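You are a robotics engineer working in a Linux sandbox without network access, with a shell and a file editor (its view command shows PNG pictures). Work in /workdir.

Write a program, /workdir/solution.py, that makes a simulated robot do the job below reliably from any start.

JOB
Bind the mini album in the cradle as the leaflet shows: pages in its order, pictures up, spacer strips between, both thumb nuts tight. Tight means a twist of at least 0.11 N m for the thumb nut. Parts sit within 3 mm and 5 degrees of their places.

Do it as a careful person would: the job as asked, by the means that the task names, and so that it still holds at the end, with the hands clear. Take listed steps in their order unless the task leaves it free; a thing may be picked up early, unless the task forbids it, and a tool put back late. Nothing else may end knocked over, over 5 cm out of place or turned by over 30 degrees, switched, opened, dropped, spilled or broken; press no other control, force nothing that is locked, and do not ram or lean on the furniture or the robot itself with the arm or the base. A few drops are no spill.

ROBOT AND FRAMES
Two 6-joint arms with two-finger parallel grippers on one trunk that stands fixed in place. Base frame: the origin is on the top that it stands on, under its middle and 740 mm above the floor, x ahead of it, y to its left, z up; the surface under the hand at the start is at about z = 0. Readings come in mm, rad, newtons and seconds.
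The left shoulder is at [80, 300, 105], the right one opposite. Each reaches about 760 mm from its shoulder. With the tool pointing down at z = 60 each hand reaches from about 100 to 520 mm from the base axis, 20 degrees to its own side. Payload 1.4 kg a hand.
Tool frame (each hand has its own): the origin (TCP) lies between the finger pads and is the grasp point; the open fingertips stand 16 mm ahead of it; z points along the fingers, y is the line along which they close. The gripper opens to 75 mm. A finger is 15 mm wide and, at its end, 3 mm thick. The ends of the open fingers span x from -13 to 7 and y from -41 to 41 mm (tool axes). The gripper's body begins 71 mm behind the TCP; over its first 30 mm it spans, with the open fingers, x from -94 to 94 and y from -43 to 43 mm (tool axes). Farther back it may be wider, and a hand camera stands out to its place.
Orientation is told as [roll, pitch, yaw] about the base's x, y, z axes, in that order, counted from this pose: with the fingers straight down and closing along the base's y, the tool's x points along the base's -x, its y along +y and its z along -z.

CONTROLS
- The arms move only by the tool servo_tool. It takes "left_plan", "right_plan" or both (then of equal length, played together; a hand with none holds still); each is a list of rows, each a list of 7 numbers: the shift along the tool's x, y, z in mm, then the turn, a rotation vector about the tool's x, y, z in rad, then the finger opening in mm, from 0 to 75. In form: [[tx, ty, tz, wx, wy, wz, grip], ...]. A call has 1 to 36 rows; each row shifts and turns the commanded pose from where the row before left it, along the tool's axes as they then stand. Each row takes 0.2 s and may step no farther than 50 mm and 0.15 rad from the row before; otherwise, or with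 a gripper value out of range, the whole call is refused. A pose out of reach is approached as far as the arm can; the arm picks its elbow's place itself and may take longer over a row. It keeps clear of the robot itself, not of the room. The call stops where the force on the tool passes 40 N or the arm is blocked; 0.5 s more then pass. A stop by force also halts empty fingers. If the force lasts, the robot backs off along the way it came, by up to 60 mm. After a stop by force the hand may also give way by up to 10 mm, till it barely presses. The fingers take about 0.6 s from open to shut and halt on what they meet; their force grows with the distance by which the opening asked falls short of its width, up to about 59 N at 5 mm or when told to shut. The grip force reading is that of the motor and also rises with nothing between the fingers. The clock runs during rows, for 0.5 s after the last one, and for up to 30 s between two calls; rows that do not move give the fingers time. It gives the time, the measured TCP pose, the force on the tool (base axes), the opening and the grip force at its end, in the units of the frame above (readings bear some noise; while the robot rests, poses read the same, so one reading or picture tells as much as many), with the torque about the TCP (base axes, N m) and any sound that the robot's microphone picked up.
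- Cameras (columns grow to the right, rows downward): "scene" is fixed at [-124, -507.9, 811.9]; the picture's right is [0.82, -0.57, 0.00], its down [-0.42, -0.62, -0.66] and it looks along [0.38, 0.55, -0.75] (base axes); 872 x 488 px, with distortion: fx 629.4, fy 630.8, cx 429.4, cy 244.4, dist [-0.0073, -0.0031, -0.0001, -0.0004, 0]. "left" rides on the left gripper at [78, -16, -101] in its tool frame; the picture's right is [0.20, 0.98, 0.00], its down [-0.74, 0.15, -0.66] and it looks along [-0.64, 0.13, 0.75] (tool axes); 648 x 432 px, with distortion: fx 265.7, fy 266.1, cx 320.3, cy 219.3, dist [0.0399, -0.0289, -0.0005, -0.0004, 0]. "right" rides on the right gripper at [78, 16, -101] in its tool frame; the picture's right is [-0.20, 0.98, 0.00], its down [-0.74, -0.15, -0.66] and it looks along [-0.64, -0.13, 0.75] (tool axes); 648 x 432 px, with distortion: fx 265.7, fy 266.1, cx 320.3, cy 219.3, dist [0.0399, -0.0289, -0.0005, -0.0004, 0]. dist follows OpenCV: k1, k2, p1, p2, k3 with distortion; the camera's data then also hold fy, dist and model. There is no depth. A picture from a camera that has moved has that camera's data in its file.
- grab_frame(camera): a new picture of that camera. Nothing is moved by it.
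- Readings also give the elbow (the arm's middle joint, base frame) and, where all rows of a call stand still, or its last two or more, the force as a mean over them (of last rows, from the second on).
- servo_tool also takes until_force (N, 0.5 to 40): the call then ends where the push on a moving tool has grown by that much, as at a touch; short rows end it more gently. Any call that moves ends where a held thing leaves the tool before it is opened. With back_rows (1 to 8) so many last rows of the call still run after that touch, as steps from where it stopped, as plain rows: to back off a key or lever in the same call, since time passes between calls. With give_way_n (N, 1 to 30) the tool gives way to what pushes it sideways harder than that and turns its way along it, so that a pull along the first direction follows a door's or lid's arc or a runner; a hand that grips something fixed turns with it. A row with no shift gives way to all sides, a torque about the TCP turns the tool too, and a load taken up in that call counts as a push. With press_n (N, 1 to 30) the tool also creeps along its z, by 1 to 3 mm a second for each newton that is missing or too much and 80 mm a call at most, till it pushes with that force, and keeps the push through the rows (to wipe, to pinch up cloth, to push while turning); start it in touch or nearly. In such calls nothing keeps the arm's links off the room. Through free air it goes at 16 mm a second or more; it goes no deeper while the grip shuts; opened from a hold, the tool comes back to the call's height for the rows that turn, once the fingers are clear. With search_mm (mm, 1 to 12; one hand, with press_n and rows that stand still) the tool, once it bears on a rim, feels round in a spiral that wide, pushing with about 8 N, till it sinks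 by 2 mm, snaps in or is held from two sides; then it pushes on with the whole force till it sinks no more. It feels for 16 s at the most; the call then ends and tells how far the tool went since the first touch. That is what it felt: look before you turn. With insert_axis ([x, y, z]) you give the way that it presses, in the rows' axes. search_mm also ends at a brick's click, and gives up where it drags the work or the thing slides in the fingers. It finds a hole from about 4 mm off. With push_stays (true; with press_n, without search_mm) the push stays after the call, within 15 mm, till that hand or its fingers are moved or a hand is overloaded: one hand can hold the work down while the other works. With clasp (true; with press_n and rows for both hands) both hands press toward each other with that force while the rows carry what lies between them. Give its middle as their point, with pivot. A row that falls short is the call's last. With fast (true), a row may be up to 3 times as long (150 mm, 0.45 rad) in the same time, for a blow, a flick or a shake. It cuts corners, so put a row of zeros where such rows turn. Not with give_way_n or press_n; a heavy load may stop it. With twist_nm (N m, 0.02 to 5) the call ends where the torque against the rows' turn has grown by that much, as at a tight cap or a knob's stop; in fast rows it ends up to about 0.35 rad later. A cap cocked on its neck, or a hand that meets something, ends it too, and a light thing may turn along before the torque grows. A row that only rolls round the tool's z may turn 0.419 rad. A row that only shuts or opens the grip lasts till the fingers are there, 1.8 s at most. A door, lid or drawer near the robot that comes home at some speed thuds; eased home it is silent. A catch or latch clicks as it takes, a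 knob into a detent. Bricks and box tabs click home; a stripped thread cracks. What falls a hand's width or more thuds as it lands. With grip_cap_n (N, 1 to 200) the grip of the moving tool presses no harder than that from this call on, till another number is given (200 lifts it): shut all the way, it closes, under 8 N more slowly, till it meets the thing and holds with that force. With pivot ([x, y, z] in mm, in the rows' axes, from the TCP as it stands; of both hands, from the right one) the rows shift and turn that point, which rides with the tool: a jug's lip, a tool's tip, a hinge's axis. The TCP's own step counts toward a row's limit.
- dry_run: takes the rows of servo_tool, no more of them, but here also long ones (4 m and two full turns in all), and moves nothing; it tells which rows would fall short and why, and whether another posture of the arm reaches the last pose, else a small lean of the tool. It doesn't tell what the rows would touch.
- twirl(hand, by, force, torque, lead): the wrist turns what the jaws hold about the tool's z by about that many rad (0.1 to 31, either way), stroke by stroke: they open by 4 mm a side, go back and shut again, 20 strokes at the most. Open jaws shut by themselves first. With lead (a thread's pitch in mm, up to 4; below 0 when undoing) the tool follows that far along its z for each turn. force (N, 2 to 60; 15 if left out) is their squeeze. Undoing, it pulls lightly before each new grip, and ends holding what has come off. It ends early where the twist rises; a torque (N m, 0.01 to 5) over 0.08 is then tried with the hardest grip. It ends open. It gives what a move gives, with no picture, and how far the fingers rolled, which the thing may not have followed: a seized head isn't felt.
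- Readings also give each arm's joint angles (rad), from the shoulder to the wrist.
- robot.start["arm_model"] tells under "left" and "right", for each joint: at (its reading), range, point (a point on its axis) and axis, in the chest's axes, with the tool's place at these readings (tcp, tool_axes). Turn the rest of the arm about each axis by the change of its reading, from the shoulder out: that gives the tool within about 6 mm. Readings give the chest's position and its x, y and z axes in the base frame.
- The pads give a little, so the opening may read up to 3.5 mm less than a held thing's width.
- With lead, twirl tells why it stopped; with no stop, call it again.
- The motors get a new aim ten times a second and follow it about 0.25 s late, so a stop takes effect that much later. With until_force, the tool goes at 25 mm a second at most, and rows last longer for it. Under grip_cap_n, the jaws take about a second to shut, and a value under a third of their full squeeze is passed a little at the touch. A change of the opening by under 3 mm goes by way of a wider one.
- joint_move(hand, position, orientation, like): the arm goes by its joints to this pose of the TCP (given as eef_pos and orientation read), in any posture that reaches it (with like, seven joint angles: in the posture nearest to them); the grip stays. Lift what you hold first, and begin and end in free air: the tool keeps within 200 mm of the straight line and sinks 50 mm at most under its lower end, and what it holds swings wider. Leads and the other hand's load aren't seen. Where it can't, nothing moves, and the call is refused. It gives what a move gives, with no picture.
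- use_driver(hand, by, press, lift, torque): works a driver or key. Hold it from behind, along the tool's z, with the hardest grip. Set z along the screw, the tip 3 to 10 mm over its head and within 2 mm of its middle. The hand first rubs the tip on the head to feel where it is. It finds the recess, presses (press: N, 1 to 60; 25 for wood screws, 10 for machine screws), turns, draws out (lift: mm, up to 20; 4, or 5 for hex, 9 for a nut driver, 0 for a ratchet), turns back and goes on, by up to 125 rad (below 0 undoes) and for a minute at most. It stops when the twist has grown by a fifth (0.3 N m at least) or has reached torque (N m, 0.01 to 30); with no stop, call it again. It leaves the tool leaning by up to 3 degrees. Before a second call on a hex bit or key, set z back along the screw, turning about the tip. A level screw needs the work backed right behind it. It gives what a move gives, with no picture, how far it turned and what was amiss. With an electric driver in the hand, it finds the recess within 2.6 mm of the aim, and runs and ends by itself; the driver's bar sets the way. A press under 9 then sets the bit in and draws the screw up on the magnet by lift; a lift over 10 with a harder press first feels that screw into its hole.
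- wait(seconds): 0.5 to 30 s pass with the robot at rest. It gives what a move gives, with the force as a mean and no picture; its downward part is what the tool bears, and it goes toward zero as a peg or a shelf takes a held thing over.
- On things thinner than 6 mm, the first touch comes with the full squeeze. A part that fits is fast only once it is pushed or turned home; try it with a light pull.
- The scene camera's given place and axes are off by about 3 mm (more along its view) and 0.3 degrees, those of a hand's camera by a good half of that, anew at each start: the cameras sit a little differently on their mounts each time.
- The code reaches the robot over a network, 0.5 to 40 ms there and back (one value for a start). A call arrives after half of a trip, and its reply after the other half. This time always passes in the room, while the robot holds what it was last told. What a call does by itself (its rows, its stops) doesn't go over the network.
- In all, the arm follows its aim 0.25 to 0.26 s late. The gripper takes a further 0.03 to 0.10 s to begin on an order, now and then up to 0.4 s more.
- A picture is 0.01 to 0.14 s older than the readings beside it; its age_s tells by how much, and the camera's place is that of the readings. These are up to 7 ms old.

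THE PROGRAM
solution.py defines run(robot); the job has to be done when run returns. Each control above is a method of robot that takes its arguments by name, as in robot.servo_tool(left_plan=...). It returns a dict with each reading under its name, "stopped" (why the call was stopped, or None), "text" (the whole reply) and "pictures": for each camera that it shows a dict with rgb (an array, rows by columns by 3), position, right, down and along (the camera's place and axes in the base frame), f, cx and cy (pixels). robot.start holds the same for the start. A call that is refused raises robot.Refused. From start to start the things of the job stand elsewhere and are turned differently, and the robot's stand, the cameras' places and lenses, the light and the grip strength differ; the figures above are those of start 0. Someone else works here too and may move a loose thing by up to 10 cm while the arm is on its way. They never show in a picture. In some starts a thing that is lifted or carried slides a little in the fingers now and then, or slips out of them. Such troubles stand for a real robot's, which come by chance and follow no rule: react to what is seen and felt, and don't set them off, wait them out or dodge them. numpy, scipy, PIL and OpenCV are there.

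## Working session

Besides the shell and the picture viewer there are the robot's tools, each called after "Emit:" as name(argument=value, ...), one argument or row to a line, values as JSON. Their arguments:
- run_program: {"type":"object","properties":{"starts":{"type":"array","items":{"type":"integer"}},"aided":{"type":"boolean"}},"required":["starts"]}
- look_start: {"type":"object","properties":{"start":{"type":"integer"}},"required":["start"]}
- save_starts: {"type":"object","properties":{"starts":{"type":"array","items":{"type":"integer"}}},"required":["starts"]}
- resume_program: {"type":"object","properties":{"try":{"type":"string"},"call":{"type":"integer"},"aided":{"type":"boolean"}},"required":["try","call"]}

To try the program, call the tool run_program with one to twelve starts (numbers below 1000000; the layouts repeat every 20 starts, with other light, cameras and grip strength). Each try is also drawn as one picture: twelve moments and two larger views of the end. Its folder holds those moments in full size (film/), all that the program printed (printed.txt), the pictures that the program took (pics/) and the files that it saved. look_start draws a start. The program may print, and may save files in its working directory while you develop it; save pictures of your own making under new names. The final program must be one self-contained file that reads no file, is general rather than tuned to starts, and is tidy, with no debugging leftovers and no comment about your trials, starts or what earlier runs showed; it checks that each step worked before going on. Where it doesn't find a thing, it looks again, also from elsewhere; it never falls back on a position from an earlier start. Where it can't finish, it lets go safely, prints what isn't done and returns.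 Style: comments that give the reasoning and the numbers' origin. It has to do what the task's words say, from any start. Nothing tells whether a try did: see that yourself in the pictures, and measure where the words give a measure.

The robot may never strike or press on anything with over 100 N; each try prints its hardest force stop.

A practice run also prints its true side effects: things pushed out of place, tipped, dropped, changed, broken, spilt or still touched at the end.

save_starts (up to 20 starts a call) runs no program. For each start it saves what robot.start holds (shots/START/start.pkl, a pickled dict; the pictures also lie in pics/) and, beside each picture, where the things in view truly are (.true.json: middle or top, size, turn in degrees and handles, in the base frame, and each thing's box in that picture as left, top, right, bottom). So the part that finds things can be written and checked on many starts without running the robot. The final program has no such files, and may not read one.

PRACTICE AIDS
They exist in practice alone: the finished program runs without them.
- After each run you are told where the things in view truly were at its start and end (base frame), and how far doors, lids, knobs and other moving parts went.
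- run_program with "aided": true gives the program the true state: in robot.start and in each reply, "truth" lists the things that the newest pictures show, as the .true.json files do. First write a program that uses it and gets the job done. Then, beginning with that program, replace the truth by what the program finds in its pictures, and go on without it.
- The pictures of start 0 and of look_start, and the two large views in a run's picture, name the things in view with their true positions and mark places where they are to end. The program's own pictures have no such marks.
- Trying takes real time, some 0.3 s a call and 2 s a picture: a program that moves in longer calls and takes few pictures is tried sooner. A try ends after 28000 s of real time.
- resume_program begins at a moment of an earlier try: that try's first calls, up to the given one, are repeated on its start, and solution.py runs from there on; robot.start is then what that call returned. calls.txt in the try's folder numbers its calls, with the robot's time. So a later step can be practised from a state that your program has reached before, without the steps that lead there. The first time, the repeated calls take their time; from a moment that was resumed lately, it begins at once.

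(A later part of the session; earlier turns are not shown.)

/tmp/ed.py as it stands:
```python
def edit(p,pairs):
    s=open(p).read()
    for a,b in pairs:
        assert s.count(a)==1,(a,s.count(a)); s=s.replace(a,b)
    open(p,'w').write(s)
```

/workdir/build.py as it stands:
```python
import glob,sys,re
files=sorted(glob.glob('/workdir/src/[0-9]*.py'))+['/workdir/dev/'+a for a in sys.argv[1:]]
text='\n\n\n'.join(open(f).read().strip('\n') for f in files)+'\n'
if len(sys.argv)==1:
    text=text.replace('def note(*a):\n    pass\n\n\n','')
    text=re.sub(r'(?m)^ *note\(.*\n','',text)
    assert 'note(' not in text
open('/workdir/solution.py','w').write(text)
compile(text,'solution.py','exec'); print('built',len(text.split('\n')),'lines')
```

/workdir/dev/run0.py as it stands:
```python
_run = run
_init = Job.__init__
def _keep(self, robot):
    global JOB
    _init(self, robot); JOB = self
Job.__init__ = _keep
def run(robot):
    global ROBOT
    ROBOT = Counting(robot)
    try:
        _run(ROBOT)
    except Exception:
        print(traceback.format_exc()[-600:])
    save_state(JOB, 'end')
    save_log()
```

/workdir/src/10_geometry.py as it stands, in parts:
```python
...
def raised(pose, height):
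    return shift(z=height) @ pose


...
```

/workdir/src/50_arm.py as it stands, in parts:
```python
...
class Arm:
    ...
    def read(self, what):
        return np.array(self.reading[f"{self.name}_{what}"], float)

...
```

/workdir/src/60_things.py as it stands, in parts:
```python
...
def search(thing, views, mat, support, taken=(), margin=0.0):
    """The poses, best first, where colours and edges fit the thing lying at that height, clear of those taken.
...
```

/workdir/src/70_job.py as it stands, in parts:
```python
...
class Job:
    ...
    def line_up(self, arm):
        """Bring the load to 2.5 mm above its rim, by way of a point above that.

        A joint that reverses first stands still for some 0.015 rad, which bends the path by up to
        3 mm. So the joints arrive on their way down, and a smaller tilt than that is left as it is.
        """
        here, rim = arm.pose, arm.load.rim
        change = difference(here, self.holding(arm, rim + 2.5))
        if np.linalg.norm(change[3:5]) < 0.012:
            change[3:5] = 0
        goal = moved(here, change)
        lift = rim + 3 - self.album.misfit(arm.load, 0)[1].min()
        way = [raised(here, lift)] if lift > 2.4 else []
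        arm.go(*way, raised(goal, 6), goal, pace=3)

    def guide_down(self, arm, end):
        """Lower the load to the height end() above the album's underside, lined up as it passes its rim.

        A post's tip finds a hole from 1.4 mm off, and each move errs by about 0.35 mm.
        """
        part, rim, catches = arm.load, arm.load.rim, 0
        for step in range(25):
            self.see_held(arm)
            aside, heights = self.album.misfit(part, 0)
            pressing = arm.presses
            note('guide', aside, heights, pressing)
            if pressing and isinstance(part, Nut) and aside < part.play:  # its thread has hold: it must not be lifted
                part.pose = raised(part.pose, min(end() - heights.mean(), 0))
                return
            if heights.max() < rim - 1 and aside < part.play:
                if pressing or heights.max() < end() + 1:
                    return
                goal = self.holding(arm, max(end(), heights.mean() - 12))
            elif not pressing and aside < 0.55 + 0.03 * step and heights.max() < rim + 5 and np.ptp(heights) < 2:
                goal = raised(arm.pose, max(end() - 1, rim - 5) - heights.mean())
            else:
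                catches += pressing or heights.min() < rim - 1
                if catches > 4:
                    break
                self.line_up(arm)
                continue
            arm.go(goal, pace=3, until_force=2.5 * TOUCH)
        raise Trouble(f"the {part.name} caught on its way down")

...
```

```bash
cd /workdir; for s in 43 57; do cut -d' ' -f4- runs/045_start$s/notes.txt; echo; done
```

```text
right 280 20 up6 rms [0.64 0.75 1.03 0.14 0.15 0.15] max [1.14 1.28 2.39] down [0.54 0.49 1.08]
right 280 20 up3 rms [0.39 0.57 0.92 0.27 0.19 0.2 ] max [0.86 1.16 1.86] down [0.37 0.51 1.25]
right 280 20 direct rms [0.37 0.47 1.02 0.14 0.11 0.25] max [0.96 0.71 1.64] down [0.49 0.52 1.15]
right 340 -80 up6 rms [0.6 0.61 1. 0.09 0.13 0.22] max [1.06 1.52 1.78] down [0.83 0.16 0.93]
right 340 -80 up3 rms [0.42 0.79 0.62 0.09 0.13 0.27] max [0.86 1.58 1.23] down [0.59 0.31 0.37]
right 340 -80 direct rms [0.91 0.64 0.83 0.13 0.16 0.3 ] max [1.72 1.14 1.93] down [0.91 0.54 0.83]
right 230 -70 up6 rms [0.5 0.74 0.85 0.16 0.12 0.23] max [1.03 1.1 2.02] down [0.21 0.47 0.35]
right 230 -70 up3 rms [0.48 0.7 0.74 0.18 0.11 0.29] max [1.05 1.59 1.77] down [0.29 0.68 0.35]
right 230 -70 direct rms [0.51 0.66 0.63 0.09 0.13 0.21] max [0.91 1.04 1.57] down [0.37 0.3 1.21]
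left 340 -30 up6 rms [0.8 0.68 1.35 0.17 0.15 0.13] max [1.61 1.22 2.5 ] down [0.81 0.93 1.12]
left 340 -30 up3 rms [0.61 0.89 1.28 0.2 0.21 0.21] max [1.4 1.69 2.1 ] down [0.7 0.3 1.02]
left 340 -30 direct rms [0.67 0.51 1.2 0.27 0.19 0.31] max [1.35 1.02 2.5 ] down [0.36 0.61 0.52]

right 280 20 up6 rms [0.6 0.57 1.25 0.18 0.08 0.2 ] max [0.98 1.43 2.46] down [0.74 0.66 0.82]
right 280 20 up3 rms [0.43 0.51 1.01 0.17 0.12 0.21] max [0.78 1.1 2.51] down [0.35 0.63 0.42]
right 280 20 direct rms [0.73 0.75 0.62 0.24 0.15 0.21] max [1.19 1.27 1.35] down [0.18 0.54 0.28]
right 340 -80 up6 rms [0.7 0.7 1.3 0.1 0.09 0.14] max [1.06 1.15 2.88] down [0.62 0.29 0.41]
right 340 -80 up3 rms [0.33 0.64 0.77 0.11 0.12 0.23] max [0.57 1.38 1.44] down [0.37 0.71 0.47]
right 340 -80 direct rms [0.36 0.59 0.67 0.11 0.09 0.26] max [0.8 1.48 1.14] down [0.23 0.7 0.68]
right 230 -70 up6 rms [0.39 0.65 0.76 0.14 0.06 0.18] max [0.75 1.76 1.39] down [0.44 0.72 0.83]
right 230 -70 up3 rms [0.71 0.55 0.93 0.13 0.08 0.21] max [1.17 0.95 1.91] down [0.39 0.37 0.74]
right 230 -70 direct rms [0.6 0.65 0.69 0.11 0.07 0.2 ] max [1.03 1.12 1.3 ] down [0.38 1.18 1.6 ]
left 340 -30 up6 rms [1.76 1.5 1.59 0.47 0.43 0.15] max [3.38 2.76 2.83] down [0.9 0.94 1.05]
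left 340 -30 up3 rms [0.81 0.69 1.09 0.26 0.24 0.22] max [1.23 1.28 1.59] down [0.85 0.75 1.58]
left 340 -30 direct rms [0.48 0.54 1.25 0.27 0.24 0.21] max [0.89 1.03 2.45] down [0.61 0.6 1.57]
```

```bash
cd /workdir; python - <<'E'
exec(open('/tmp/ed.py').read())
edit('src/70_job.py',[
('''        """Bring the load to 2.5 mm above its rim, by way of a point above that.

        A joint that reverses first stands still for some 0.015 rad, which bends the path by up to
        3 mm. So the joints arrive on their way down, and a smaller tilt than that is left as it is.
        """''','''        """Bring the load to 2.5 mm above its rim; from below that, straight up first.

        A joint that reverses first stands still for some 0.01 rad, which bends the path. So the
        joints arrive on their way down, and a smaller tilt than that is left as it is.
        """'''),
("raised(goal, 6), goal, pace=3)","raised(goal, 3), goal, pace=3)"),
("each move errs by about 0.35 mm","each move errs by about 0.5 mm"),
])
E
python build.py hooks.py run0.py
```

```text
built 1947 lines
```

Emit:
run_program(
  starts=[55,43,35,36,37,38,46,51,24,25,42,58],
  aided=true,
)

```text
start 55: the program ran to its end; ended at 779 s after 623 calls; force stops 0; side effects: none; picture: runs/046_start55/film.png
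truly, at the start (base frame, mm): binding cradle middle [234.0, 51.0, 23.0], turned 12.0 degrees; post cover middle [225.0, -245.0, 42.0], turned -90.0 degrees; spacer strip middle [182.0, -95.0, 22.0], turned -89.0 degrees; album page middle [335.0, 231.0, 23.0], turned -87.0 degrees; spacer strip middle [236.0, -95.0, 22.0], turned -92.0 degrees; album page middle [225.0, 381.0, 23.0], turned -89.0 degrees; spacer strip middle [290.0, -95.0, 22.0], turned -90.0 degrees; album page middle [335.0, 381.0, 23.0], turned -91.0 degrees; spacer strip middle [344.0, -95.0, 22.0], turned -88.0 degrees; album page middle [225.0, 231.0, 23.0], turned -93.0 degrees; spacer strip middle [398.0, -95.0, 22.0], turned -91.0 degrees; patterned cover middle [335.0, -245.0, 22.0], turned -92.0 degrees; thumb nut middle [360.0, 105.0, 14.0], turned 90.0 degrees; thumb nut middle [360.0, 35.0, 14.0], turned 90.0 degrees; drying rest middle [280.0, -245.0, 14.0], turned -90.0 degrees; drying rest middle [280.0, 235.0, 14.0], turned -90.0 degrees
truly, at the end (base frame, mm): binding cradle middle [234.0, 51.0, 23.0], turned 12.0 degrees; post cover middle [235.0, 51.0, 54.0], turned -168.0 degrees; spacer strip middle [239.0, 32.0, 50.0], turned -168.0 degrees; album page middle [230.0, 50.0, 42.0], turned -168.0 degrees; spacer strip middle [238.0, 32.0, 43.0], turned -168.0 degrees; album page middle [229.0, 50.0, 48.0], turned -168.0 degrees; spacer strip middle [239.0, 33.0, 37.0], turned -167.0 degrees; album page middle [230.0, 50.0, 55.0], turned -168.0 degrees; album page middle [229.0, 50.0, 61.0], turned -168.0 degrees; spacer strip middle [239.0, 32.0, 56.0], turned -169.0 degrees; patterned cover middle [234.0, 50.0, 66.0], turned -168.0 degrees; thumb nut middle [273.0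, 40.0, 74.0], turned 52.0 degrees; thumb nut middle [204.0, 25.0, 74.0], turned 75.0 degrees; drying rest middle [280.0, 385.0, 14.0], turned -90.0 degrees; drying rest middle [280.0, -245.0, 14.0], turned -90.0 degrees; drying rest middle [280.0, 235.0, 14.0], turned -90.0 degrees
The album is bound and both nuts are tight.

start 43: the program ran to its end; ended at 834 s after 682 calls; force stops 0; side effects: none; picture: runs/046_start43/film.png
truly, at the start (base frame, mm): binding cradle middle [280.0, 20.0, 23.0], turned -90.0 degrees; post cover middle [275.0, -295.0, 42.0], turned -90.0 degrees; spacer strip middle [232.0, -145.0, 22.0], turned -89.0 degrees; album page middle [385.0, 181.0, 23.0], turned -87.0 degrees; spacer strip middle [286.0, -145.0, 22.0], turned -92.0 degrees; album page middle [275.0, 331.0, 23.0], turned -89.0 degrees; spacer strip middle [340.0, -145.0, 22.0], turned -90.0 degrees; album page middle [385.0, 331.0, 23.0], turned -91.0 degrees; spacer strip middle [394.0, -145.0, 22.0], turned -88.0 degrees; album page middle [275.0, 181.0, 23.0], turned -93.0 degrees; spacer strip middle [448.0, -145.0, 22.0], turned -91.0 degrees; patterned cover middle [385.0, -295.0, 22.0], turned -92.0 degrees; thumb nut middle [410.0, 55.0, 14.0], turned 90.0 degrees; thumb nut middle [410.0, -15.0, 14.0], turned 90.0 degrees; drying rest middle [330.0, -295.0, 14.0], turned -90.0 degrees; drying rest middle [330.0, 335.0, 14.0], turned -90.0 degrees
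truly, at the end (base frame, mm): binding cradle middle [280.0, 20.0, 23.0], turned -90.0 degrees; post cover middle [279.0, 20.0, 54.0], turned -90.0 degrees; spacer strip middle [299.0, 20.0, 37.0], turned -90.0 degrees; album page middle [279.0, 15.0, 42.0], turned -90.0 degrees; spacer strip middle [298.0, 20.0, 63.0], turned -90.0 degrees; album page middle [279.0, 15.0, 48.0], turned -90.0 degrees; spacer strip middle [299.0, 19.0, 43.0], turned -90.0 degrees; album page middle [279.0, 15.0, 55.0], turned -91.0 degrees; spacer strip middle [298.0, 19.0, 56.0], turned 90.0 degrees; album page middle [279.0, 15.0, 61.0], turned -90.0 degrees; spacer strip middle [298.0, 19.0, 50.0], turned 90.0 degrees; patterned cover middle [280.0, 20.0, 66.0], turned -91.0 degrees; thumb nut middle [299.0, 55.0, 73.0], turned 63.0 degrees; thumb nut middle [298.0, -15.0, 73.0], turned 95.0 degrees; drying rest middle [330.0, 335.0, 14.0], turned -90.0 degrees; drying rest middle [330.0, -295.0, 14.0], turned -90.0 degrees
The album is bound and both nuts are tight.

start 35: the program ran to its end; ended at 767 s after 610 calls; force stops 0; side effects: none; picture: runs/046_start35/film.png
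truly, at the start (base frame, mm): binding cradle middle [234.0, 51.0, 23.0], turned 12.0 degrees; post cover middle [225.0, -245.0, 42.0], turned -90.0 degrees; spacer strip middle [182.0, -95.0, 22.0], turned -89.0 degrees; album page middle [335.0, 231.0, 23.0], turned -87.0 degrees; spacer strip middle [236.0, -95.0, 22.0], turned -92.0 degrees; album page middle [225.0, 381.0, 23.0], turned -89.0 degrees; spacer strip middle [290.0, -95.0, 22.0], turned -90.0 degrees; album page middle [335.0, 381.0, 23.0], turned -91.0 degrees; spacer strip middle [344.0, -95.0, 22.0], turned -88.0 degrees; album page middle [225.0, 231.0, 23.0], turned -93.0 degrees; spacer strip middle [398.0, -95.0, 22.0], turned -91.0 degrees; patterned cover middle [335.0, -245.0, 22.0], turned -92.0 degrees; thumb nut middle [360.0, 105.0, 14.0], turned 90.0 degrees; thumb nut middle [360.0, 35.0, 14.0], turned 90.0 degrees; drying rest middle [280.0, -245.0, 14.0], turned -90.0 degrees; drying rest middle [280.0, 235.0, 14.0], turned -90.0 degrees
truly, at the end (base frame, mm): binding cradle middle [234.0, 51.0, 23.0], turned 12.0 degrees; post cover middle [235.0, 51.0, 54.0], turned -168.0 degrees; spacer strip middle [239.0, 32.0, 37.0], turned -168.0 degrees; album page middle [231.0, 49.0, 42.0], turned -168.0 degrees; spacer strip middle [238.0, 31.0, 63.0], turned -168.0 degrees; album page middle [230.0, 49.0, 48.0], turned -168.0 degrees; spacer strip middle [238.0, 32.0, 56.0], turned -168.0 degrees; album page middle [230.0, 49.0, 55.0], turned -168.0 degrees; spacer strip middle [239.0, 32.0, 43.0], turned -168.0 degrees; album page middle [230.0, 50.0, 61.0], turned -168.0 degrees; spacer strip middle [239.0, 32.0, 50.0], turned -168.0 degrees; patterned cover middle [235.0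, 50.0, 66.0], turned -168.0 degrees; thumb nut middle [273.0, 40.0, 73.0], turned 55.0 degrees; thumb nut middle [205.0, 25.0, 73.0], turned 60.0 degrees; drying rest middle [280.0, 385.0, 14.0], turned -90.0 degrees; drying rest middle [280.0, -245.0, 14.0], turned -90.0 degrees
The album is bound and both nuts are tight.

start 36: the program ran to its end; ended at 829 s after 676 calls; force stops 0; side effects: none; picture: runs/046_start36/film.png
truly, at the start (base frame, mm): binding cradle middle [230.0, 20.0, 23.0], turned -90.0 degrees; post cover middle [225.0, -295.0, 42.0], turned -90.0 degrees; spacer strip middle [182.0, -145.0, 22.0], turned -89.0 degrees; album page middle [335.0, 181.0, 23.0], turned -87.0 degrees; spacer strip middle [236.0, -145.0, 22.0], turned -92.0 degrees; album page middle [225.0, 331.0, 23.0], turned -89.0 degrees; spacer strip middle [290.0, -145.0, 22.0], turned -90.0 degrees; album page middle [335.0, 331.0, 23.0], turned -91.0 degrees; spacer strip middle [344.0, -145.0, 22.0], turned -88.0 degrees; album page middle [225.0, 181.0, 23.0], turned -93.0 degrees; spacer strip middle [398.0, -145.0, 22.0], turned -91.0 degrees; patterned cover middle [335.0, -295.0, 22.0], turned -92.0 degrees; thumb nut middle [360.0, 55.0, 14.0], turned 90.0 degrees; thumb nut middle [360.0, -15.0, 14.0], turned 90.0 degrees; drying rest middle [280.0, 335.0, 14.0], turned -90.0 degrees; drying rest middle [280.0, -295.0, 14.0], turned -90.0 degrees
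truly, at the end (base frame, mm): binding cradle middle [230.0, 20.0, 23.0], turned -90.0 degrees; post cover middle [230.0, 20.0, 54.0], turned -91.0 degrees; spacer strip middle [248.0, 20.0, 56.0], turned -91.0 degrees; album page middle [229.0, 15.0, 42.0], turned -91.0 degrees; spacer strip middle [248.0, 20.0, 43.0], turned -91.0 degrees; album page middle [229.0, 16.0, 48.0], turned -91.0 degrees; spacer strip middle [249.0, 20.0, 37.0], turned -91.0 degrees; album page middle [229.0, 16.0, 55.0], turned -91.0 degrees; spacer strip middle [249.0, 20.0, 50.0], turned 89.0 degrees; album page middle [229.0, 16.0, 61.0], turned -91.0 degrees; patterned cover middle [229.0, 21.0, 66.0], turned -91.0 degrees; thumb nut middle [248.0, -15.0, 74.0], turned 66.0 degrees; thumb nut middle [249.0, 55.0, 74.0], turned 70.0 degrees; drying rest middle [280.0, 335.0, 14.0], turned -90.0 degrees; drying rest middle [280.0, -295.0, 14.0], turned -90.0 degrees; drying rest middle [280.0, 185.0, 14.0], turned -90.0 degrees
Trouble: the thumb nut did not come down tight.
The album is bound and both nuts are tight.

start 37: the program ran to its end; ended at 798 s after 626 calls; force stops 0; side effects: none; picture: runs/046_start37/film.png
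truly, at the start (base frame, mm): binding cradle middle [230.0, 20.0, 23.0], turned -90.0 degrees; post cover middle [225.0, -295.0, 42.0], turned -90.0 degrees; spacer strip middle [182.0, -145.0, 22.0], turned -89.0 degrees; album page middle [335.0, 181.0, 23.0], turned -87.0 degrees; spacer strip middle [236.0, -145.0, 22.0], turned -92.0 degrees; album page middle [225.0, 331.0, 23.0], turned -89.0 degrees; spacer strip middle [290.0, -145.0, 22.0], turned -90.0 degrees; album page middle [335.0, 331.0, 23.0], turned -91.0 degrees; spacer strip middle [344.0, -145.0, 22.0], turned -88.0 degrees; album page middle [225.0, 181.0, 23.0], turned -93.0 degrees; spacer strip middle [398.0, -145.0, 22.0], turned -91.0 degrees; patterned cover middle [335.0, -295.0, 22.0], turned -92.0 degrees; thumb nut middle [368.0, 65.0, 14.0], turned -97.0 degrees; thumb nut middle [372.0, 3.0, 14.0], turned -136.0 degrees; drying rest middle [280.0, 335.0, 14.0], turned -90.0 degrees; drying rest middle [280.0, -295.0, 14.0], turned -90.0 degrees
truly, at the end (base frame, mm): binding cradle middle [230.0, 20.0, 23.0], turned -90.0 degrees; post cover middle [230.0, 20.0, 54.0], turned -90.0 degrees; album page middle [230.0, 15.0, 42.0], turned -91.0 degrees; album page middle [230.0, 16.0, 48.0], turned -91.0 degrees; album page middle [230.0, 15.0, 55.0], turned -91.0 degrees; spacer strip middle [249.0, 20.0, 43.0], turned -91.0 degrees; album page middle [229.0, 15.0, 61.0], turned -91.0 degrees; patterned cover middle [230.0, 19.0, 66.0], turned -91.0 degrees; thumb nut middle [249.0, 55.0, 74.0], turned -152.0 degrees; thumb nut middle [249.0, -15.0, 74.0], turned -124.0 degrees; drying rest middle [280.0, 335.0, 14.0], turned -90.0 degrees; drying rest middle [280.0,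 -295.0, 14.0], turned -90.0 degrees; drying rest middle [280.0, 185.0, 14.0], turned -90.0 degrees; drying rest middle [290.0, -145.0, 14.0], turned -90.0 degrees; napkin middle [208.0, -732.0, 23.0], its own corners [[228.0, -704.0, 2.0], [259.0, -773.0, 20.0], [283.0, -785.0, 47.0], [115.0, -799.0, 0.0]], 27% lying open; project board middle [290.0, 20.0, 4.0], turned -90.0 degrees
Trouble: the thumb nut is no longer where it was.
The album is bound and both nuts are tight.

start 38: the program ran to its end; ended at 851 s after 640 calls; force stops 0; side effects: none; picture: runs/046_start38/film.png
truly, at the start (base frame, mm): binding cradle middle [230.0, 20.0, 23.0], turned -90.0 degrees; post cover middle [225.0, -295.0, 42.0], turned -90.0 degrees; spacer strip middle [182.0, -145.0, 22.0], turned -89.0 degrees; album page middle [335.0, 181.0, 23.0], turned -87.0 degrees; spacer strip middle [236.0, -145.0, 22.0], turned -92.0 degrees; album page middle [225.0, 331.0, 23.0], turned -89.0 degrees; spacer strip middle [290.0, -145.0, 22.0], turned -90.0 degrees; album page middle [335.0, 331.0, 23.0], turned -91.0 degrees; spacer strip middle [344.0, -145.0, 22.0], turned -88.0 degrees; album page middle [225.0, 181.0, 23.0], turned -93.0 degrees; spacer strip middle [398.0, -145.0, 22.0], turned -91.0 degrees; patterned cover middle [335.0, -295.0, 22.0], turned -92.0 degrees; thumb nut middle [360.0, 55.0, 14.0], turned 90.0 degrees; thumb nut middle [360.0, -15.0, 14.0], turned 90.0 degrees; drying rest middle [280.0, -295.0, 14.0], turned -90.0 degrees; drying rest middle [280.0, 335.0, 14.0], turned -90.0 degrees
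truly, at the end (base frame, mm): binding cradle middle [230.0, 20.0, 23.0], turned -90.0 degrees; post cover middle [230.0, 20.0, 54.0], turned -91.0 degrees; album page middle [230.0, 15.0, 42.0], turned -91.0 degrees; album page middle [229.0, 16.0, 48.0], turned -90.0 degrees; album page middle [229.0, 15.0, 55.0], turned -90.0 degrees; album page middle [229.0, 16.0, 61.0], turned -91.0 degrees; patterned cover middle [230.0, 19.0, 66.0], turned -90.0 degrees; thumb nut middle [249.0, 55.0, 74.0], turned 67.0 degrees; thumb nut middle [248.0, -15.0, 74.0], turned 105.0 degrees; drying rest middle [280.0, 335.0, 14.0], turned -90.0 degrees; drying rest middle [280.0, -295.0, 14.0], turned -90.0 degrees; drying rest middle [280.0, 185.0, 14.0], turned -90.0 degrees; drying rest middle [290.0, -145.0, 14.0], turned -90.0 degrees; napkin middle [208.0, -732.0, 23.0], its own corners [[228.0, -704.0, 2.0], [259.0, -773.0, 20.0], [283.0, -785.0, 47.0], [115.0, -799.0, 0.0]], 27% lying open; project board middle [290.0, 20.0, 4.0], turned -90.0 degrees; pen pot middle [595.0, -535.0, 49.0], turned 90.0 degrees
The album is bound and both nuts are tight.

start 46: the program ran to its end; ended at 796 s after 625 calls; force stops 0; side effects: none; picture: runs/046_start46/film.png
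truly, at the start (base frame, mm): binding cradle middle [230.0, 20.0, 23.0], turned -90.0 degrees; post cover middle [225.0, -295.0, 42.0], turned -90.0 degrees; spacer strip middle [182.0, -145.0, 22.0], turned -89.0 degrees; album page middle [335.0, 181.0, 23.0], turned -87.0 degrees; spacer strip middle [236.0, -145.0, 22.0], turned -92.0 degrees; album page middle [225.0, 331.0, 23.0], turned -89.0 degrees; spacer strip middle [290.0, -145.0, 22.0], turned -90.0 degrees; album page middle [335.0, 331.0, 23.0], turned -91.0 degrees; spacer strip middle [344.0, -145.0, 22.0], turned -88.0 degrees; album page middle [225.0, 181.0, 23.0], turned -93.0 degrees; spacer strip middle [398.0, -145.0, 22.0], turned -91.0 degrees; patterned cover middle [335.0, -295.0, 22.0], turned -92.0 degrees; thumb nut middle [360.0, 55.0, 14.0], turned 90.0 degrees; thumb nut middle [365.0, 3.0, 14.0], turned -169.0 degrees; drying rest middle [280.0, -295.0, 14.0], turned -90.0 degrees; drying rest middle [280.0, 335.0, 14.0], turned -90.0 degrees
truly, at the end (base frame, mm): binding cradle middle [230.0, 20.0, 23.0], turned -90.0 degrees; post cover middle [230.0, 20.0, 54.0], turned -91.0 degrees; album page middle [230.0, 15.0, 42.0], turned -91.0 degrees; album page middle [231.0, 15.0, 48.0], turned -91.0 degrees; album page middle [231.0, 16.0, 55.0], turned -91.0 degrees; album page middle [230.0, 15.0, 61.0], turned -91.0 degrees; patterned cover middle [230.0, 20.0, 66.0], turned -91.0 degrees; thumb nut middle [249.0, 55.0, 74.0], turned 62.0 degrees; thumb nut middle [249.0, -15.0, 74.0], turned -156.0 degrees; drying rest middle [280.0, 335.0, 14.0], turned -90.0 degrees; drying rest middle [280.0, -295.0, 14.0], turned -90.0 degrees; drying rest middle [280.0, 185.0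, 14.0], turned -90.0 degrees; drying rest middle [290.0, -145.0, 14.0], turned -90.0 degrees; napkin middle [208.0, -732.0, 23.0], its own corners [[228.0, -704.0, 2.0], [259.0, -773.0, 20.0], [283.0, -785.0, 47.0], [115.0, -799.0, 0.0]], 27% lying open; project board middle [290.0, 20.0, 4.0], turned -90.0 degrees; pen pot middle [595.0, -535.0, 49.0], turned 90.0 degrees
The album is bound and both nuts are tight.

start 51: the program ran to its end; ended at 809 s after 644 calls; force stops 0; side effects: none; picture: runs/046_start51/film.png
truly, at the start (base frame, mm): binding cradle middle [230.0, 20.0, 23.0], turned -90.0 degrees; post cover middle [225.0, -295.0, 42.0], turned -90.0 degrees; spacer strip middle [182.0, -145.0, 22.0], turned -89.0 degrees; album page middle [335.0, 181.0, 23.0], turned -87.0 degrees; spacer strip middle [236.0, -145.0, 22.0], turned -92.0 degrees; album page middle [225.0, 331.0, 23.0], turned -89.0 degrees; spacer strip middle [290.0, -145.0, 22.0], turned -90.0 degrees; album page middle [335.0, 331.0, 23.0], turned -91.0 degrees; spacer strip middle [344.0, -145.0, 22.0], turned -88.0 degrees; album page middle [225.0, 181.0, 23.0], turned -93.0 degrees; spacer strip middle [398.0, -145.0, 22.0], turned -91.0 degrees; patterned cover middle [335.0, -295.0, 22.0], turned -92.0 degrees; thumb nut middle [360.0, 55.0, 14.0], turned 90.0 degrees; thumb nut middle [360.0, -15.0, 14.0], turned 90.0 degrees; drying rest middle [280.0, 335.0, 14.0], turned -90.0 degrees; drying rest middle [280.0, -295.0, 14.0], turned -90.0 degrees
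truly, at the end (base frame, mm): binding cradle middle [230.0, 20.0, 23.0], turned -90.0 degrees; post cover middle [230.0, 20.0, 54.0], turned -90.0 degrees; spacer strip middle [249.0, 20.0, 50.0], turned -90.0 degrees; album page middle [230.0, 15.0, 42.0], turned -91.0 degrees; album page middle [230.0, 15.0, 48.0], turned -90.0 degrees; spacer strip middle [249.0, 19.0, 37.0], turned -91.0 degrees; album page middle [230.0, 15.0, 55.0], turned -90.0 degrees; spacer strip middle [249.0, 20.0, 43.0], turned -91.0 degrees; album page middle [230.0, 15.0, 61.0], turned -90.0 degrees; patterned cover middle [230.0, 19.0, 66.0], turned -91.0 degrees; thumb nut middle [249.0, -15.0, 74.0], turned 81.0 degrees; thumb nut middle [249.0, 55.0, 74.0], turned -35.0 degrees; drying rest middle [280.0, 335.0, 14.0], turned -90.0 degrees; drying rest middle [280.0, -295.0, 14.0], turned -90.0 degrees; drying rest middle [280.0, 185.0, 14.0], turned -90.0 degrees; drying rest middle [290.0, -145.0, 14.0], turned -90.0 degrees
The album is bound and both nuts are tight.

start 24: the program ran to its end; ended at 717 s after 574 calls; force stops 0; side effects: none; picture: runs/046_start24/film.png
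truly, at the start (base frame, mm): binding cradle middle [280.0, 70.0, 23.0], turned -90.0 degrees; post cover middle [275.0, -245.0, 42.0], turned -90.0 degrees; spacer strip middle [232.0, -95.0, 22.0], turned -89.0 degrees; album page middle [385.0, 231.0, 23.0], turned -87.0 degrees; spacer strip middle [286.0, -95.0, 22.0], turned -92.0 degrees; album page middle [275.0, 381.0, 23.0], turned -89.0 degrees; spacer strip middle [340.0, -95.0, 22.0], turned -90.0 degrees; album page middle [385.0, 381.0, 23.0], turned -91.0 degrees; spacer strip middle [394.0, -95.0, 22.0], turned -88.0 degrees; album page middle [275.0, 231.0, 23.0], turned -93.0 degrees; spacer strip middle [448.0, -95.0, 22.0], turned -91.0 degrees; patterned cover middle [385.0, -245.0, 22.0], turned -92.0 degrees; thumb nut middle [410.0, 105.0, 14.0], turned 90.0 degrees; thumb nut middle [391.0, 34.0, 14.0], turned -76.0 degrees; drying rest middle [330.0, -245.0, 14.0], turned -90.0 degrees; drying rest middle [330.0, 235.0, 14.0], turned -90.0 degrees
truly, at the end (base frame, mm): binding cradle middle [280.0, 70.0, 23.0], turned -90.0 degrees; post cover middle [280.0, 70.0, 54.0], turned -90.0 degrees; spacer strip middle [299.0, 70.0, 50.0], turned -90.0 degrees; album page middle [280.0, 65.0, 42.0], turned -90.0 degrees; spacer strip middle [299.0, 69.0, 56.0], turned -90.0 degrees; album page middle [280.0, 66.0, 48.0], turned -90.0 degrees; album page middle [280.0, 65.0, 55.0], turned -90.0 degrees; album page middle [279.0, 65.0, 61.0], turned -90.0 degrees; patterned cover middle [280.0, 70.0, 66.0], turned -90.0 degrees; thumb nut middle [299.0, 35.0, 74.0], turned 83.0 degrees; thumb nut middle [299.0, 105.0, 74.0], turned -79.0 degrees; drying rest middle [330.0, 385.0, 14.0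], turned -90.0 degrees; drying rest middle [330.0, -245.0, 14.0], turned -90.0 degrees; drying rest middle [330.0, 235.0, 14.0], turned -90.0 degrees; drying rest middle [340.0, -95.0, 14.0], turned -90.0 degrees; napkin middle [258.0, -682.0, 23.0], its own corners [[278.0, -654.0, 2.0], [309.0, -723.0, 20.0], [333.0, -735.0, 47.0], [165.0, -749.0, 0.0]], 27% lying open
The album is bound and both nuts are tight.

start 25: the program ran to its end; ended at 821 s after 708 calls; force stops 0; side effects: none; picture: runs/046_start25/film.png
truly, at the start (base frame, mm): binding cradle middle [280.0, 70.0, 23.0], turned -90.0 degrees; post cover middle [275.0, -245.0, 42.0], turned -90.0 degrees; spacer strip middle [232.0, -95.0, 22.0], turned -89.0 degrees; album page middle [385.0, 231.0, 23.0], turned -87.0 degrees; spacer strip middle [286.0, -95.0, 22.0], turned -92.0 degrees; album page middle [275.0, 381.0, 23.0], turned -89.0 degrees; spacer strip middle [340.0, -95.0, 22.0], turned -90.0 degrees; album page middle [385.0, 381.0, 23.0], turned -91.0 degrees; spacer strip middle [394.0, -95.0, 22.0], turned -88.0 degrees; album page middle [275.0, 231.0, 23.0], turned -93.0 degrees; spacer strip middle [448.0, -95.0, 22.0], turned -91.0 degrees; patterned cover middle [385.0, -245.0, 22.0], turned -92.0 degrees; thumb nut middle [410.0, 105.0, 14.0], turned 90.0 degrees; thumb nut middle [410.0, 35.0, 14.0], turned 90.0 degrees; drying rest middle [330.0, 235.0, 14.0], turned -90.0 degrees; drying rest middle [330.0, -245.0, 14.0], turned -90.0 degrees
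truly, at the end (base frame, mm): binding cradle middle [280.0, 70.0, 23.0], turned -90.0 degrees; post cover middle [280.0, 70.0, 54.0], turned -90.0 degrees; album page middle [280.0, 66.0, 42.0], turned -90.0 degrees; album page middle [280.0, 66.0, 48.0], turned -90.0 degrees; album page middle [280.0, 67.0, 55.0], turned -90.0 degrees; album page middle [280.0, 66.0, 61.0], turned -90.0 degrees; patterned cover middle [280.0, 70.0, 66.0], turned -90.0 degrees; thumb nut middle [299.0, 35.0, 74.0], turned 68.0 degrees; thumb nut middle [299.0, 105.0, 74.0], turned 69.0 degrees; drying rest middle [330.0, 385.0, 14.0], turned -90.0 degrees; drying rest middle [330.0, -245.0, 14.0], turned -90.0 degrees; drying rest middle [330.0, 235.0, 14.0], turned -90.0 degrees; drying rest middle [340.0, -95.0, 14.0], turned -90.0 degrees; napkin middle [258.0, -682.0, 23.0], its own corners [[278.0, -654.0, 2.0], [309.0, -723.0, 20.0], [333.0, -735.0, 47.0], [165.0, -749.0, 0.0]], 27% lying open; project board middle [340.0, 70.0, 4.0], turned -90.0 degrees; napkin middle [43.0, -669.0, 21.0], its own corners [[53.0, -625.0, 0.0], [96.0, -715.0, 7.0], [-23.0, -782.0, 0.0], [-70.0, -616.0, 0.0]], 35% lying open
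The album is bound and both nuts are tight.

start 42: the program ran to its end; ended at 762 s after 622 calls; force stops 0; side effects: none; picture: runs/046_start42/film.png
truly, at the start (base frame, mm): binding cradle middle [230.0, -80.0, 23.0], turned -90.0 degrees; post cover middle [225.0, -395.0, 42.0], turned -90.0 degrees; spacer strip middle [182.0, -245.0, 22.0], turned -89.0 degrees; album page middle [335.0, 81.0, 23.0], turned -87.0 degrees; spacer strip middle [236.0, -245.0, 22.0], turned -92.0 degrees; album page middle [225.0, 231.0, 23.0], turned -89.0 degrees; spacer strip middle [290.0, -245.0, 22.0], turned -90.0 degrees; album page middle [335.0, 231.0, 23.0], turned -91.0 degrees; spacer strip middle [344.0, -245.0, 22.0], turned -88.0 degrees; album page middle [225.0, 81.0, 23.0], turned -93.0 degrees; spacer strip middle [398.0, -245.0, 22.0], turned -91.0 degrees; patterned cover middle [335.0, -395.0, 22.0], turned -92.0 degrees; thumb nut middle [351.0, -28.0, 14.0], turned 14.0 degrees; thumb nut middle [367.0, -130.0, 14.0], turned -36.0 degrees; drying rest middle [290.0, -245.0, 14.0], turned -90.0 degrees; drying rest middle [280.0, 235.0, 14.0], turned -90.0 degrees
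truly, at the end (base frame, mm): binding cradle middle [230.0, -80.0, 23.0], turned -90.0 degrees; post cover middle [230.0, -79.0, 54.0], turned -90.0 degrees; spacer strip middle [250.0, -80.0, 56.0], turned -90.0 degrees; album page middle [231.0, -84.0, 42.0], turned -90.0 degrees; spacer strip middle [250.0, -79.0, 63.0], turned -90.0 degrees; album page middle [231.0, -83.0, 48.0], turned -90.0 degrees; album page middle [230.0, -84.0, 55.0], turned -90.0 degrees; spacer strip middle [250.0, -79.0, 50.0], turned -90.0 degrees; album page middle [231.0, -83.0, 61.0], turned -90.0 degrees; spacer strip middle [250.0, -79.0, 43.0], turned -90.0 degrees; patterned cover middle [231.0, -79.0, 66.0], turned -90.0 degrees; thumb nut middle [249.0, -44.0, 73.0], turned 17.0 degrees; thumb nut middle [249.0, -114.0, 73.0], turned -23.0 degrees; drying rest middle [280.0, -395.0, 14.0], turned -90.0 degrees; drying rest middle [290.0, -245.0, 14.0], turned -90.0 degrees; drying rest middle [280.0, 235.0, 14.0], turned -90.0 degrees
The album is bound and both nuts are tight.

start 58: the program ran to its end; ended at 773 s after 600 calls; force stops 0; side effects: none; picture: runs/046_start58/film.png
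truly, at the start (base frame, mm): binding cradle middle [230.0, 20.0, 23.0], turned -90.0 degrees; post cover middle [225.0, -295.0, 42.0], turned -90.0 degrees; spacer strip middle [182.0, -145.0, 22.0], turned -89.0 degrees; album page middle [335.0, 181.0, 23.0], turned -87.0 degrees; spacer strip middle [236.0, -145.0, 22.0], turned -92.0 degrees; album page middle [225.0, 331.0, 23.0], turned -89.0 degrees; spacer strip middle [290.0, -145.0, 22.0], turned -90.0 degrees; album page middle [335.0, 331.0, 23.0], turned -91.0 degrees; spacer strip middle [344.0, -145.0, 22.0], turned -88.0 degrees; album page middle [225.0, 181.0, 23.0], turned -93.0 degrees; spacer strip middle [398.0, -145.0, 22.0], turned -91.0 degrees; patterned cover middle [335.0, -295.0, 22.0], turned -92.0 degrees; thumb nut middle [360.0, 55.0, 14.0], turned 90.0 degrees; thumb nut middle [360.0, -15.0, 14.0], turned 90.0 degrees; drying rest middle [280.0, -295.0, 14.0], turned -90.0 degrees; drying rest middle [280.0, 335.0, 14.0], turned -90.0 degrees
truly, at the end (base frame, mm): binding cradle middle [230.0, 20.0, 23.0], turned -90.0 degrees; post cover middle [230.0, 20.0, 54.0], turned -90.0 degrees; album page middle [231.0, 16.0, 42.0], turned -90.0 degrees; album page middle [231.0, 16.0, 48.0], turned -90.0 degrees; album page middle [231.0, 16.0, 55.0], turned -90.0 degrees; album page middle [231.0, 16.0, 61.0], turned -90.0 degrees; patterned cover middle [231.0, 20.0, 66.0], turned -90.0 degrees; thumb nut middle [249.0, 55.0, 73.0], turned 65.0 degrees; thumb nut middle [249.0, -15.0, 73.0], turned 101.0 degrees; drying rest middle [280.0, 335.0, 14.0], turned -90.0 degrees; drying rest middle [280.0, -295.0, 14.0], turned -90.0 degrees; drying rest middle [280.0, 185.0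, 14.0], turned -90.0 degrees; drying rest middle [290.0, -145.0, 14.0], turned -90.0 degrees; napkin middle [208.0, -732.0, 23.0], its own corners [[228.0, -704.0, 2.0], [259.0, -773.0, 20.0], [283.0, -785.0, 47.0], [115.0, -799.0, 0.0]], 27% lying open; project board middle [290.0, 20.0, 4.0], turned -90.0 degrees; pen pot middle [595.0, -535.0, 49.0], turned 90.0 degrees
The album is bound and both nuts are tight.
```

```bash
cd /workdir; cat > dev/stats.py <<'E'
import re,glob,sys,numpy as np,collections
np.set_printoptions(precision=1,suppress=True,linewidth=200)
steps=collections.defaultdict(list); catches=collections.Counter(); press=0
for f in sorted(sum([glob.glob(f'/workdir/runs/{a}*/notes.txt') for a in sys.argv[1:]],[])):
    run=f.split('/')[-2]
    L=open(f).read().split('\n'); n=0; part=None
    for i,l in enumerate(L):
        m=re.search(r'held (.*?) (True|False) (\S+) (\d+) \[(.*?)\] (\S+) \[(.*?)\]',l)
        if m:
            d=np.array(m[5].split(),float)
            if abs(d[2])>3.5 or abs(d[0])>3 or float(m[3])<.66: print(run,l[:150])
            g=re.search(r'guide (\S+) \[(.*?)\] (\S+)',L[i+1])
            rim={'post cover':6,'thumb nut':47}.get(m[1],44)
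            part=m[1]; key=part.split()[-1] if 'cover' not in part else part
            if g and g[3]=='True' and np.array(g[2].split(),float).max()>rim-1: catches[key]+=1
        if ' guide ' in l: n+=1
        if ' TRUE ' in l and part and n: steps[key].append(n); n=0
        if 'TROUBLE' in l or 'left the tool' in l or 'TEXT' in l: print(run,l[:170])
for k,v in steps.items(): print(k,'mean %.1f'%np.mean(v),np.bincount(v),'catches',catches[k],'of',len(v))
E
python dev/stats.py 046; echo; python dev/stats.py 042 | tail -5; grep -n -B40 -A3 TROUBLE runs/046_start36/notes.txt | cut -c1-200
```

```text
046_start35 #94 c220 256s held yellow page True 0.95 194 [-0.14 -0.03 6.18 -0.08 -2.83 -0.05] 57.20 [-0.9 0.8 1.8]
046_start35 #157 c369 408s held thumb nut True 0.56 27 [ 0. 0.01 0.06 0. -0. -0. ] 18.70 [-0.1 -0.3 1.3]
046_start35 #158 c371 410s held thumb nut True 0.56 27 [ 0. 0. -0.01 0. -0. -0. ] 18.70 [ 2.1 -2.7 1.4]
046_start35 #159 c373 411s held thumb nut True 0.59 27 [ 0. 0.01 0.15 0. -0. -0. ] 18.70 [ 1.6 -1.1 1.6]
046_start35 #196 c478 576s held thumb nut True 0.62 29 [ 0. 0.04 0.23 0. -0. 0. ] 18.80 [0.7 0. 1.8]
046_start36 #38 c88 117s held red page True 0.96 198 [-0.13 -0.03 5.51 0.76 -1.72 0.11] 57.40 [ 0.5 -0.9 1.5]
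046_start36 #190 c464 561s TROUBLE the thumb nut did not come down tight
046_start37 #143 c341 390s TROUBLE the thumb nut is no longer where it was
046_start38 #72 c168 248s held green page True 0.94 199 [-0.04 -0. 4.4 0.4 -1.21 -0.1 ] 57.10 [-1.1 0.7 1.7]
046_start38 #205 c497 654s held thumb nut True 0.90 29 [ 0. -0.01 4.2 0. -0. -0. ] 18.30 [3.6 6.4 1.7]
046_start46 #117 c276 327s held blue page True 0.95 192 [ 0.01 0.01 3.79 0.66 -1.67 0.19] 57.10 [-0.2 -0.8 1.5]
046_start51 #44 c100 128s held red page True 0.96 197 [-0.22 -0.01 4.02 0.48 -1.78 0.07] 57.10 [-0.2 -0.8 2.3]
046_start51 #95 c222 264s held yellow page True 0.97 200 [-0.2 0.06 4.82 0.41 -2.76 0.43] 57.30 [-0.6 -0.5 1.3]
046_start58 #133 c317 377s held patterned cover True 0.92 163 [ 0.01 0.01 4.62 0.05 -2.07 0.13] 59.10 [-0.1 -0.4 1. ]
post cover mean 7.2 [0 0 0 0 3 4 0 0 1 2 0 1 0 0 0 0 0 0 1] catches 0 of 12
strip mean 7.0 [ 0  0  0  3  6 12 10 11  7  3  2  2  1  0  0  0  0  2  0  0  1] catches 2 of 60
page mean 6.2 [ 0  0  0  0  8 13 15  4  1  2  1  2  1  1] catches 0 of 48
patterned cover mean 4.9 [0 0 0 0 5 3 4] catches 0 of 12
nut mean 4.4 [ 0  0  0 10  6  3  2  2  0  0  1] catches 0 of 24

post cover mean 12.8 [0 0 0 0 0 0 2 0 1 0 2 1 3 1 1 0 0 0 0 0 0 0 0 0 0 0 0 0 0 0 0 0 0 0 0 0 0 0 0 0 1] catches 0 of 12
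strip mean 6.6 [ 0  0  0  4  5 13 12 11  3  2  6  2  1  0  1] catches 0 of 60
page mean 6.2 [ 0  0  0  0  5 19 10  4  3  2  2  1  2] catches 0 of 48
patterned cover mean 5.0 [0 0 0 6 1 0 2 0 2 0 1] catches 0 of 12
nut mean 4.8 [0 0 0 7 5 4 3 3 0 0 0 1] catches 5 of 23
363-#175 c419 491s nut True 2 0.86 132 [-36.24 18.49 38.43] [-35.5 19.7 58.27]
364-#175 c419 491s true ([249.0, 55.0, 76.0], 29.0, 0, [70.0, 82.0])
365-#176 c421 492s nut True 2 0.86 132 [-36.28 18.37 38.34] [-35.64 19.58 57.87]
366-#176 c421 492s true ([249.0, 55.0, 76.0], 29.0, 0, [70.0, 82.0])
367-#177 c423 493s nut True 2 0.88 132 [-36.17 18.46 38.32] [-36.27 18.95 57.16]
368-#177 c423 493s true ([249.0, 55.0, 76.0], 29.0, 0, [70.0, 82.0])
369-#177 c425 500s turned [0.02 0.02 0.08] [ 3.9 -4.5 0.5] -2.70
370-#178 c427 501s nut True 2 0.90 132 [-36.55 18.37 38.1 ] [-36.65 18.02 57.46]
371-#178 c427 501s true ([249.0, 55.0, 76.0], -176.0, 0, [70.0, 82.0])
372-#179 c429 504s nut True 2 0.86 132 [-36.5 18.04 37.76] [-37.05 18.52 56.29]
373-#179 c429 504s true ([249.0, 55.0, 76.0], -176.0, 0, [70.0, 82.0])
374-#179 c431 512s turned [0.01 0.04 0.07] [ 1.4 -1.4 0.3] -2.70
375-#180 c433 512s nut True 2 0.75 132 [-36.54 18.29 37.38] [-35.58 18.13 57.34]
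376-#180 c433 512s true ([249.0, 55.0, 75.0], -22.0, 0, [69.0, 81.0])
377-#181 c435 516s nut True 2 0.84 132 [-36.49 18.22 37.29] [-37.37 16.7 55.87]
378-#181 c435 516s true ([249.0, 55.0, 75.0], -22.0, 0, [69.0, 81.0])
379-#182 c437 516s nut True 2 0.82 132 [-36.49 18.21 37.27] [-37.1 17.03 56.38]
380-#182 c437 516s true ([249.0, 55.0, 75.0], -22.0, 0, [69.0, 81.0])
381-#183 c439 518s nut True 2 0.86 132 [-36.51 18.19 37.28] [-36.43 17.72 56.76]
382-#183 c439 518s true ([249.0, 55.0, 75.0], -22.0, 0, [69.0, 81.0])
383-#183 c441 525s turned [0.04 0.02 0.04] [ 2.6 -4.8 0.8] -2.69
384-#184 c443 526s nut True 2 0.92 132 [-36.75 18.34 36.89] [-35.97 18.86 57.52]
385-#184 c443 526s true ([249.0, 56.0, 75.0], 133.0, 0, [69.0, 81.0])
386-#185 c445 529s nut True 2 0.85 132 [-36.7 18.06 36.51] [-36.88 19.02 54.75]
387-#185 c445 529s true ([249.0, 56.0, 75.0], 133.0, 0, [69.0, 81.0])
388-#186 c447 530s nut True 2 0.86 132 [-36.71 18.04 36.49] [-37.77 18.14 55.31]
389-#186 c447 530s true ([249.0, 56.0, 75.0], 133.0, 0, [69.0, 81.0])
390-#186 c449 537s turned [ 0.03 -0.03 0.06] [ 3.3 -5. -0.9] -2.69
391-#187 c451 538s nut True 2 0.65 132 [-34.84 16.87 39.57] [-36.39 18.53 55.42]
392-#187 c451 538s true ([249.0, 55.0, 74.0], -73.0, 0, [68.0, 80.0])
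393-#188 c453 542s nut True 2 0.78 130 [-34. 17.45 39.52] [-34.43 16.68 58.65]
394-#188 c453 542s true ([249.0, 55.0, 74.0], -73.0, 0, [68.0, 80.0])
395-#188 c455 552s STOP servo_tool stopped in row 28 (left hand): the torque grew by the amount asked; the commanded pose is now the measured one
396-#188 c455 552s turned [ 0.06 -0.12 0.04] [ 0.3 -1.2 0. ] -2.73
397-#189 c457 552s nut True 2 0.70 132 [-34.08 17.51 39.37] [-36.43 20.54 59.14]
398-#189 c457 552s true ([249.0, 55.0, 74.0], 85.0, 0, [68.0, 80.0])
399-#190 c459 556s nut True 2 0.70 132 [-33.82 17.3 38.83] [-33.31 16.91 58.13]
400-#190 c459 556s true ([249.0, 55.0, 74.0], 85.0, 0, [68.0, 80.0])
401-#190 c461 558s STOP servo_tool stopped in row 3 (left hand): the torque grew by the amount asked; the commanded pose is now the measured one
402-#190 c461 558s turned [-0.01 0.01 0.02] [ 0.7 -1.4 0.5] 0.02
403:#190 c464 561s TROUBLE the thumb nut did not come down tight
404-#196 c481 584s cradle 0.85 311 [-1.09 0.55 0.02 -0.01 -0.01 -0.88]
405-#196 c481 584s left on album thumb nut 0.93 153 [ 1.57 1.15 -3.17 -1.07 1.59 -0. ]
406-#196 c481 584s search thumb nut 0.95 0.95 [ 0.11 -0.02 -0.34 -0. 0. -0. ]
```

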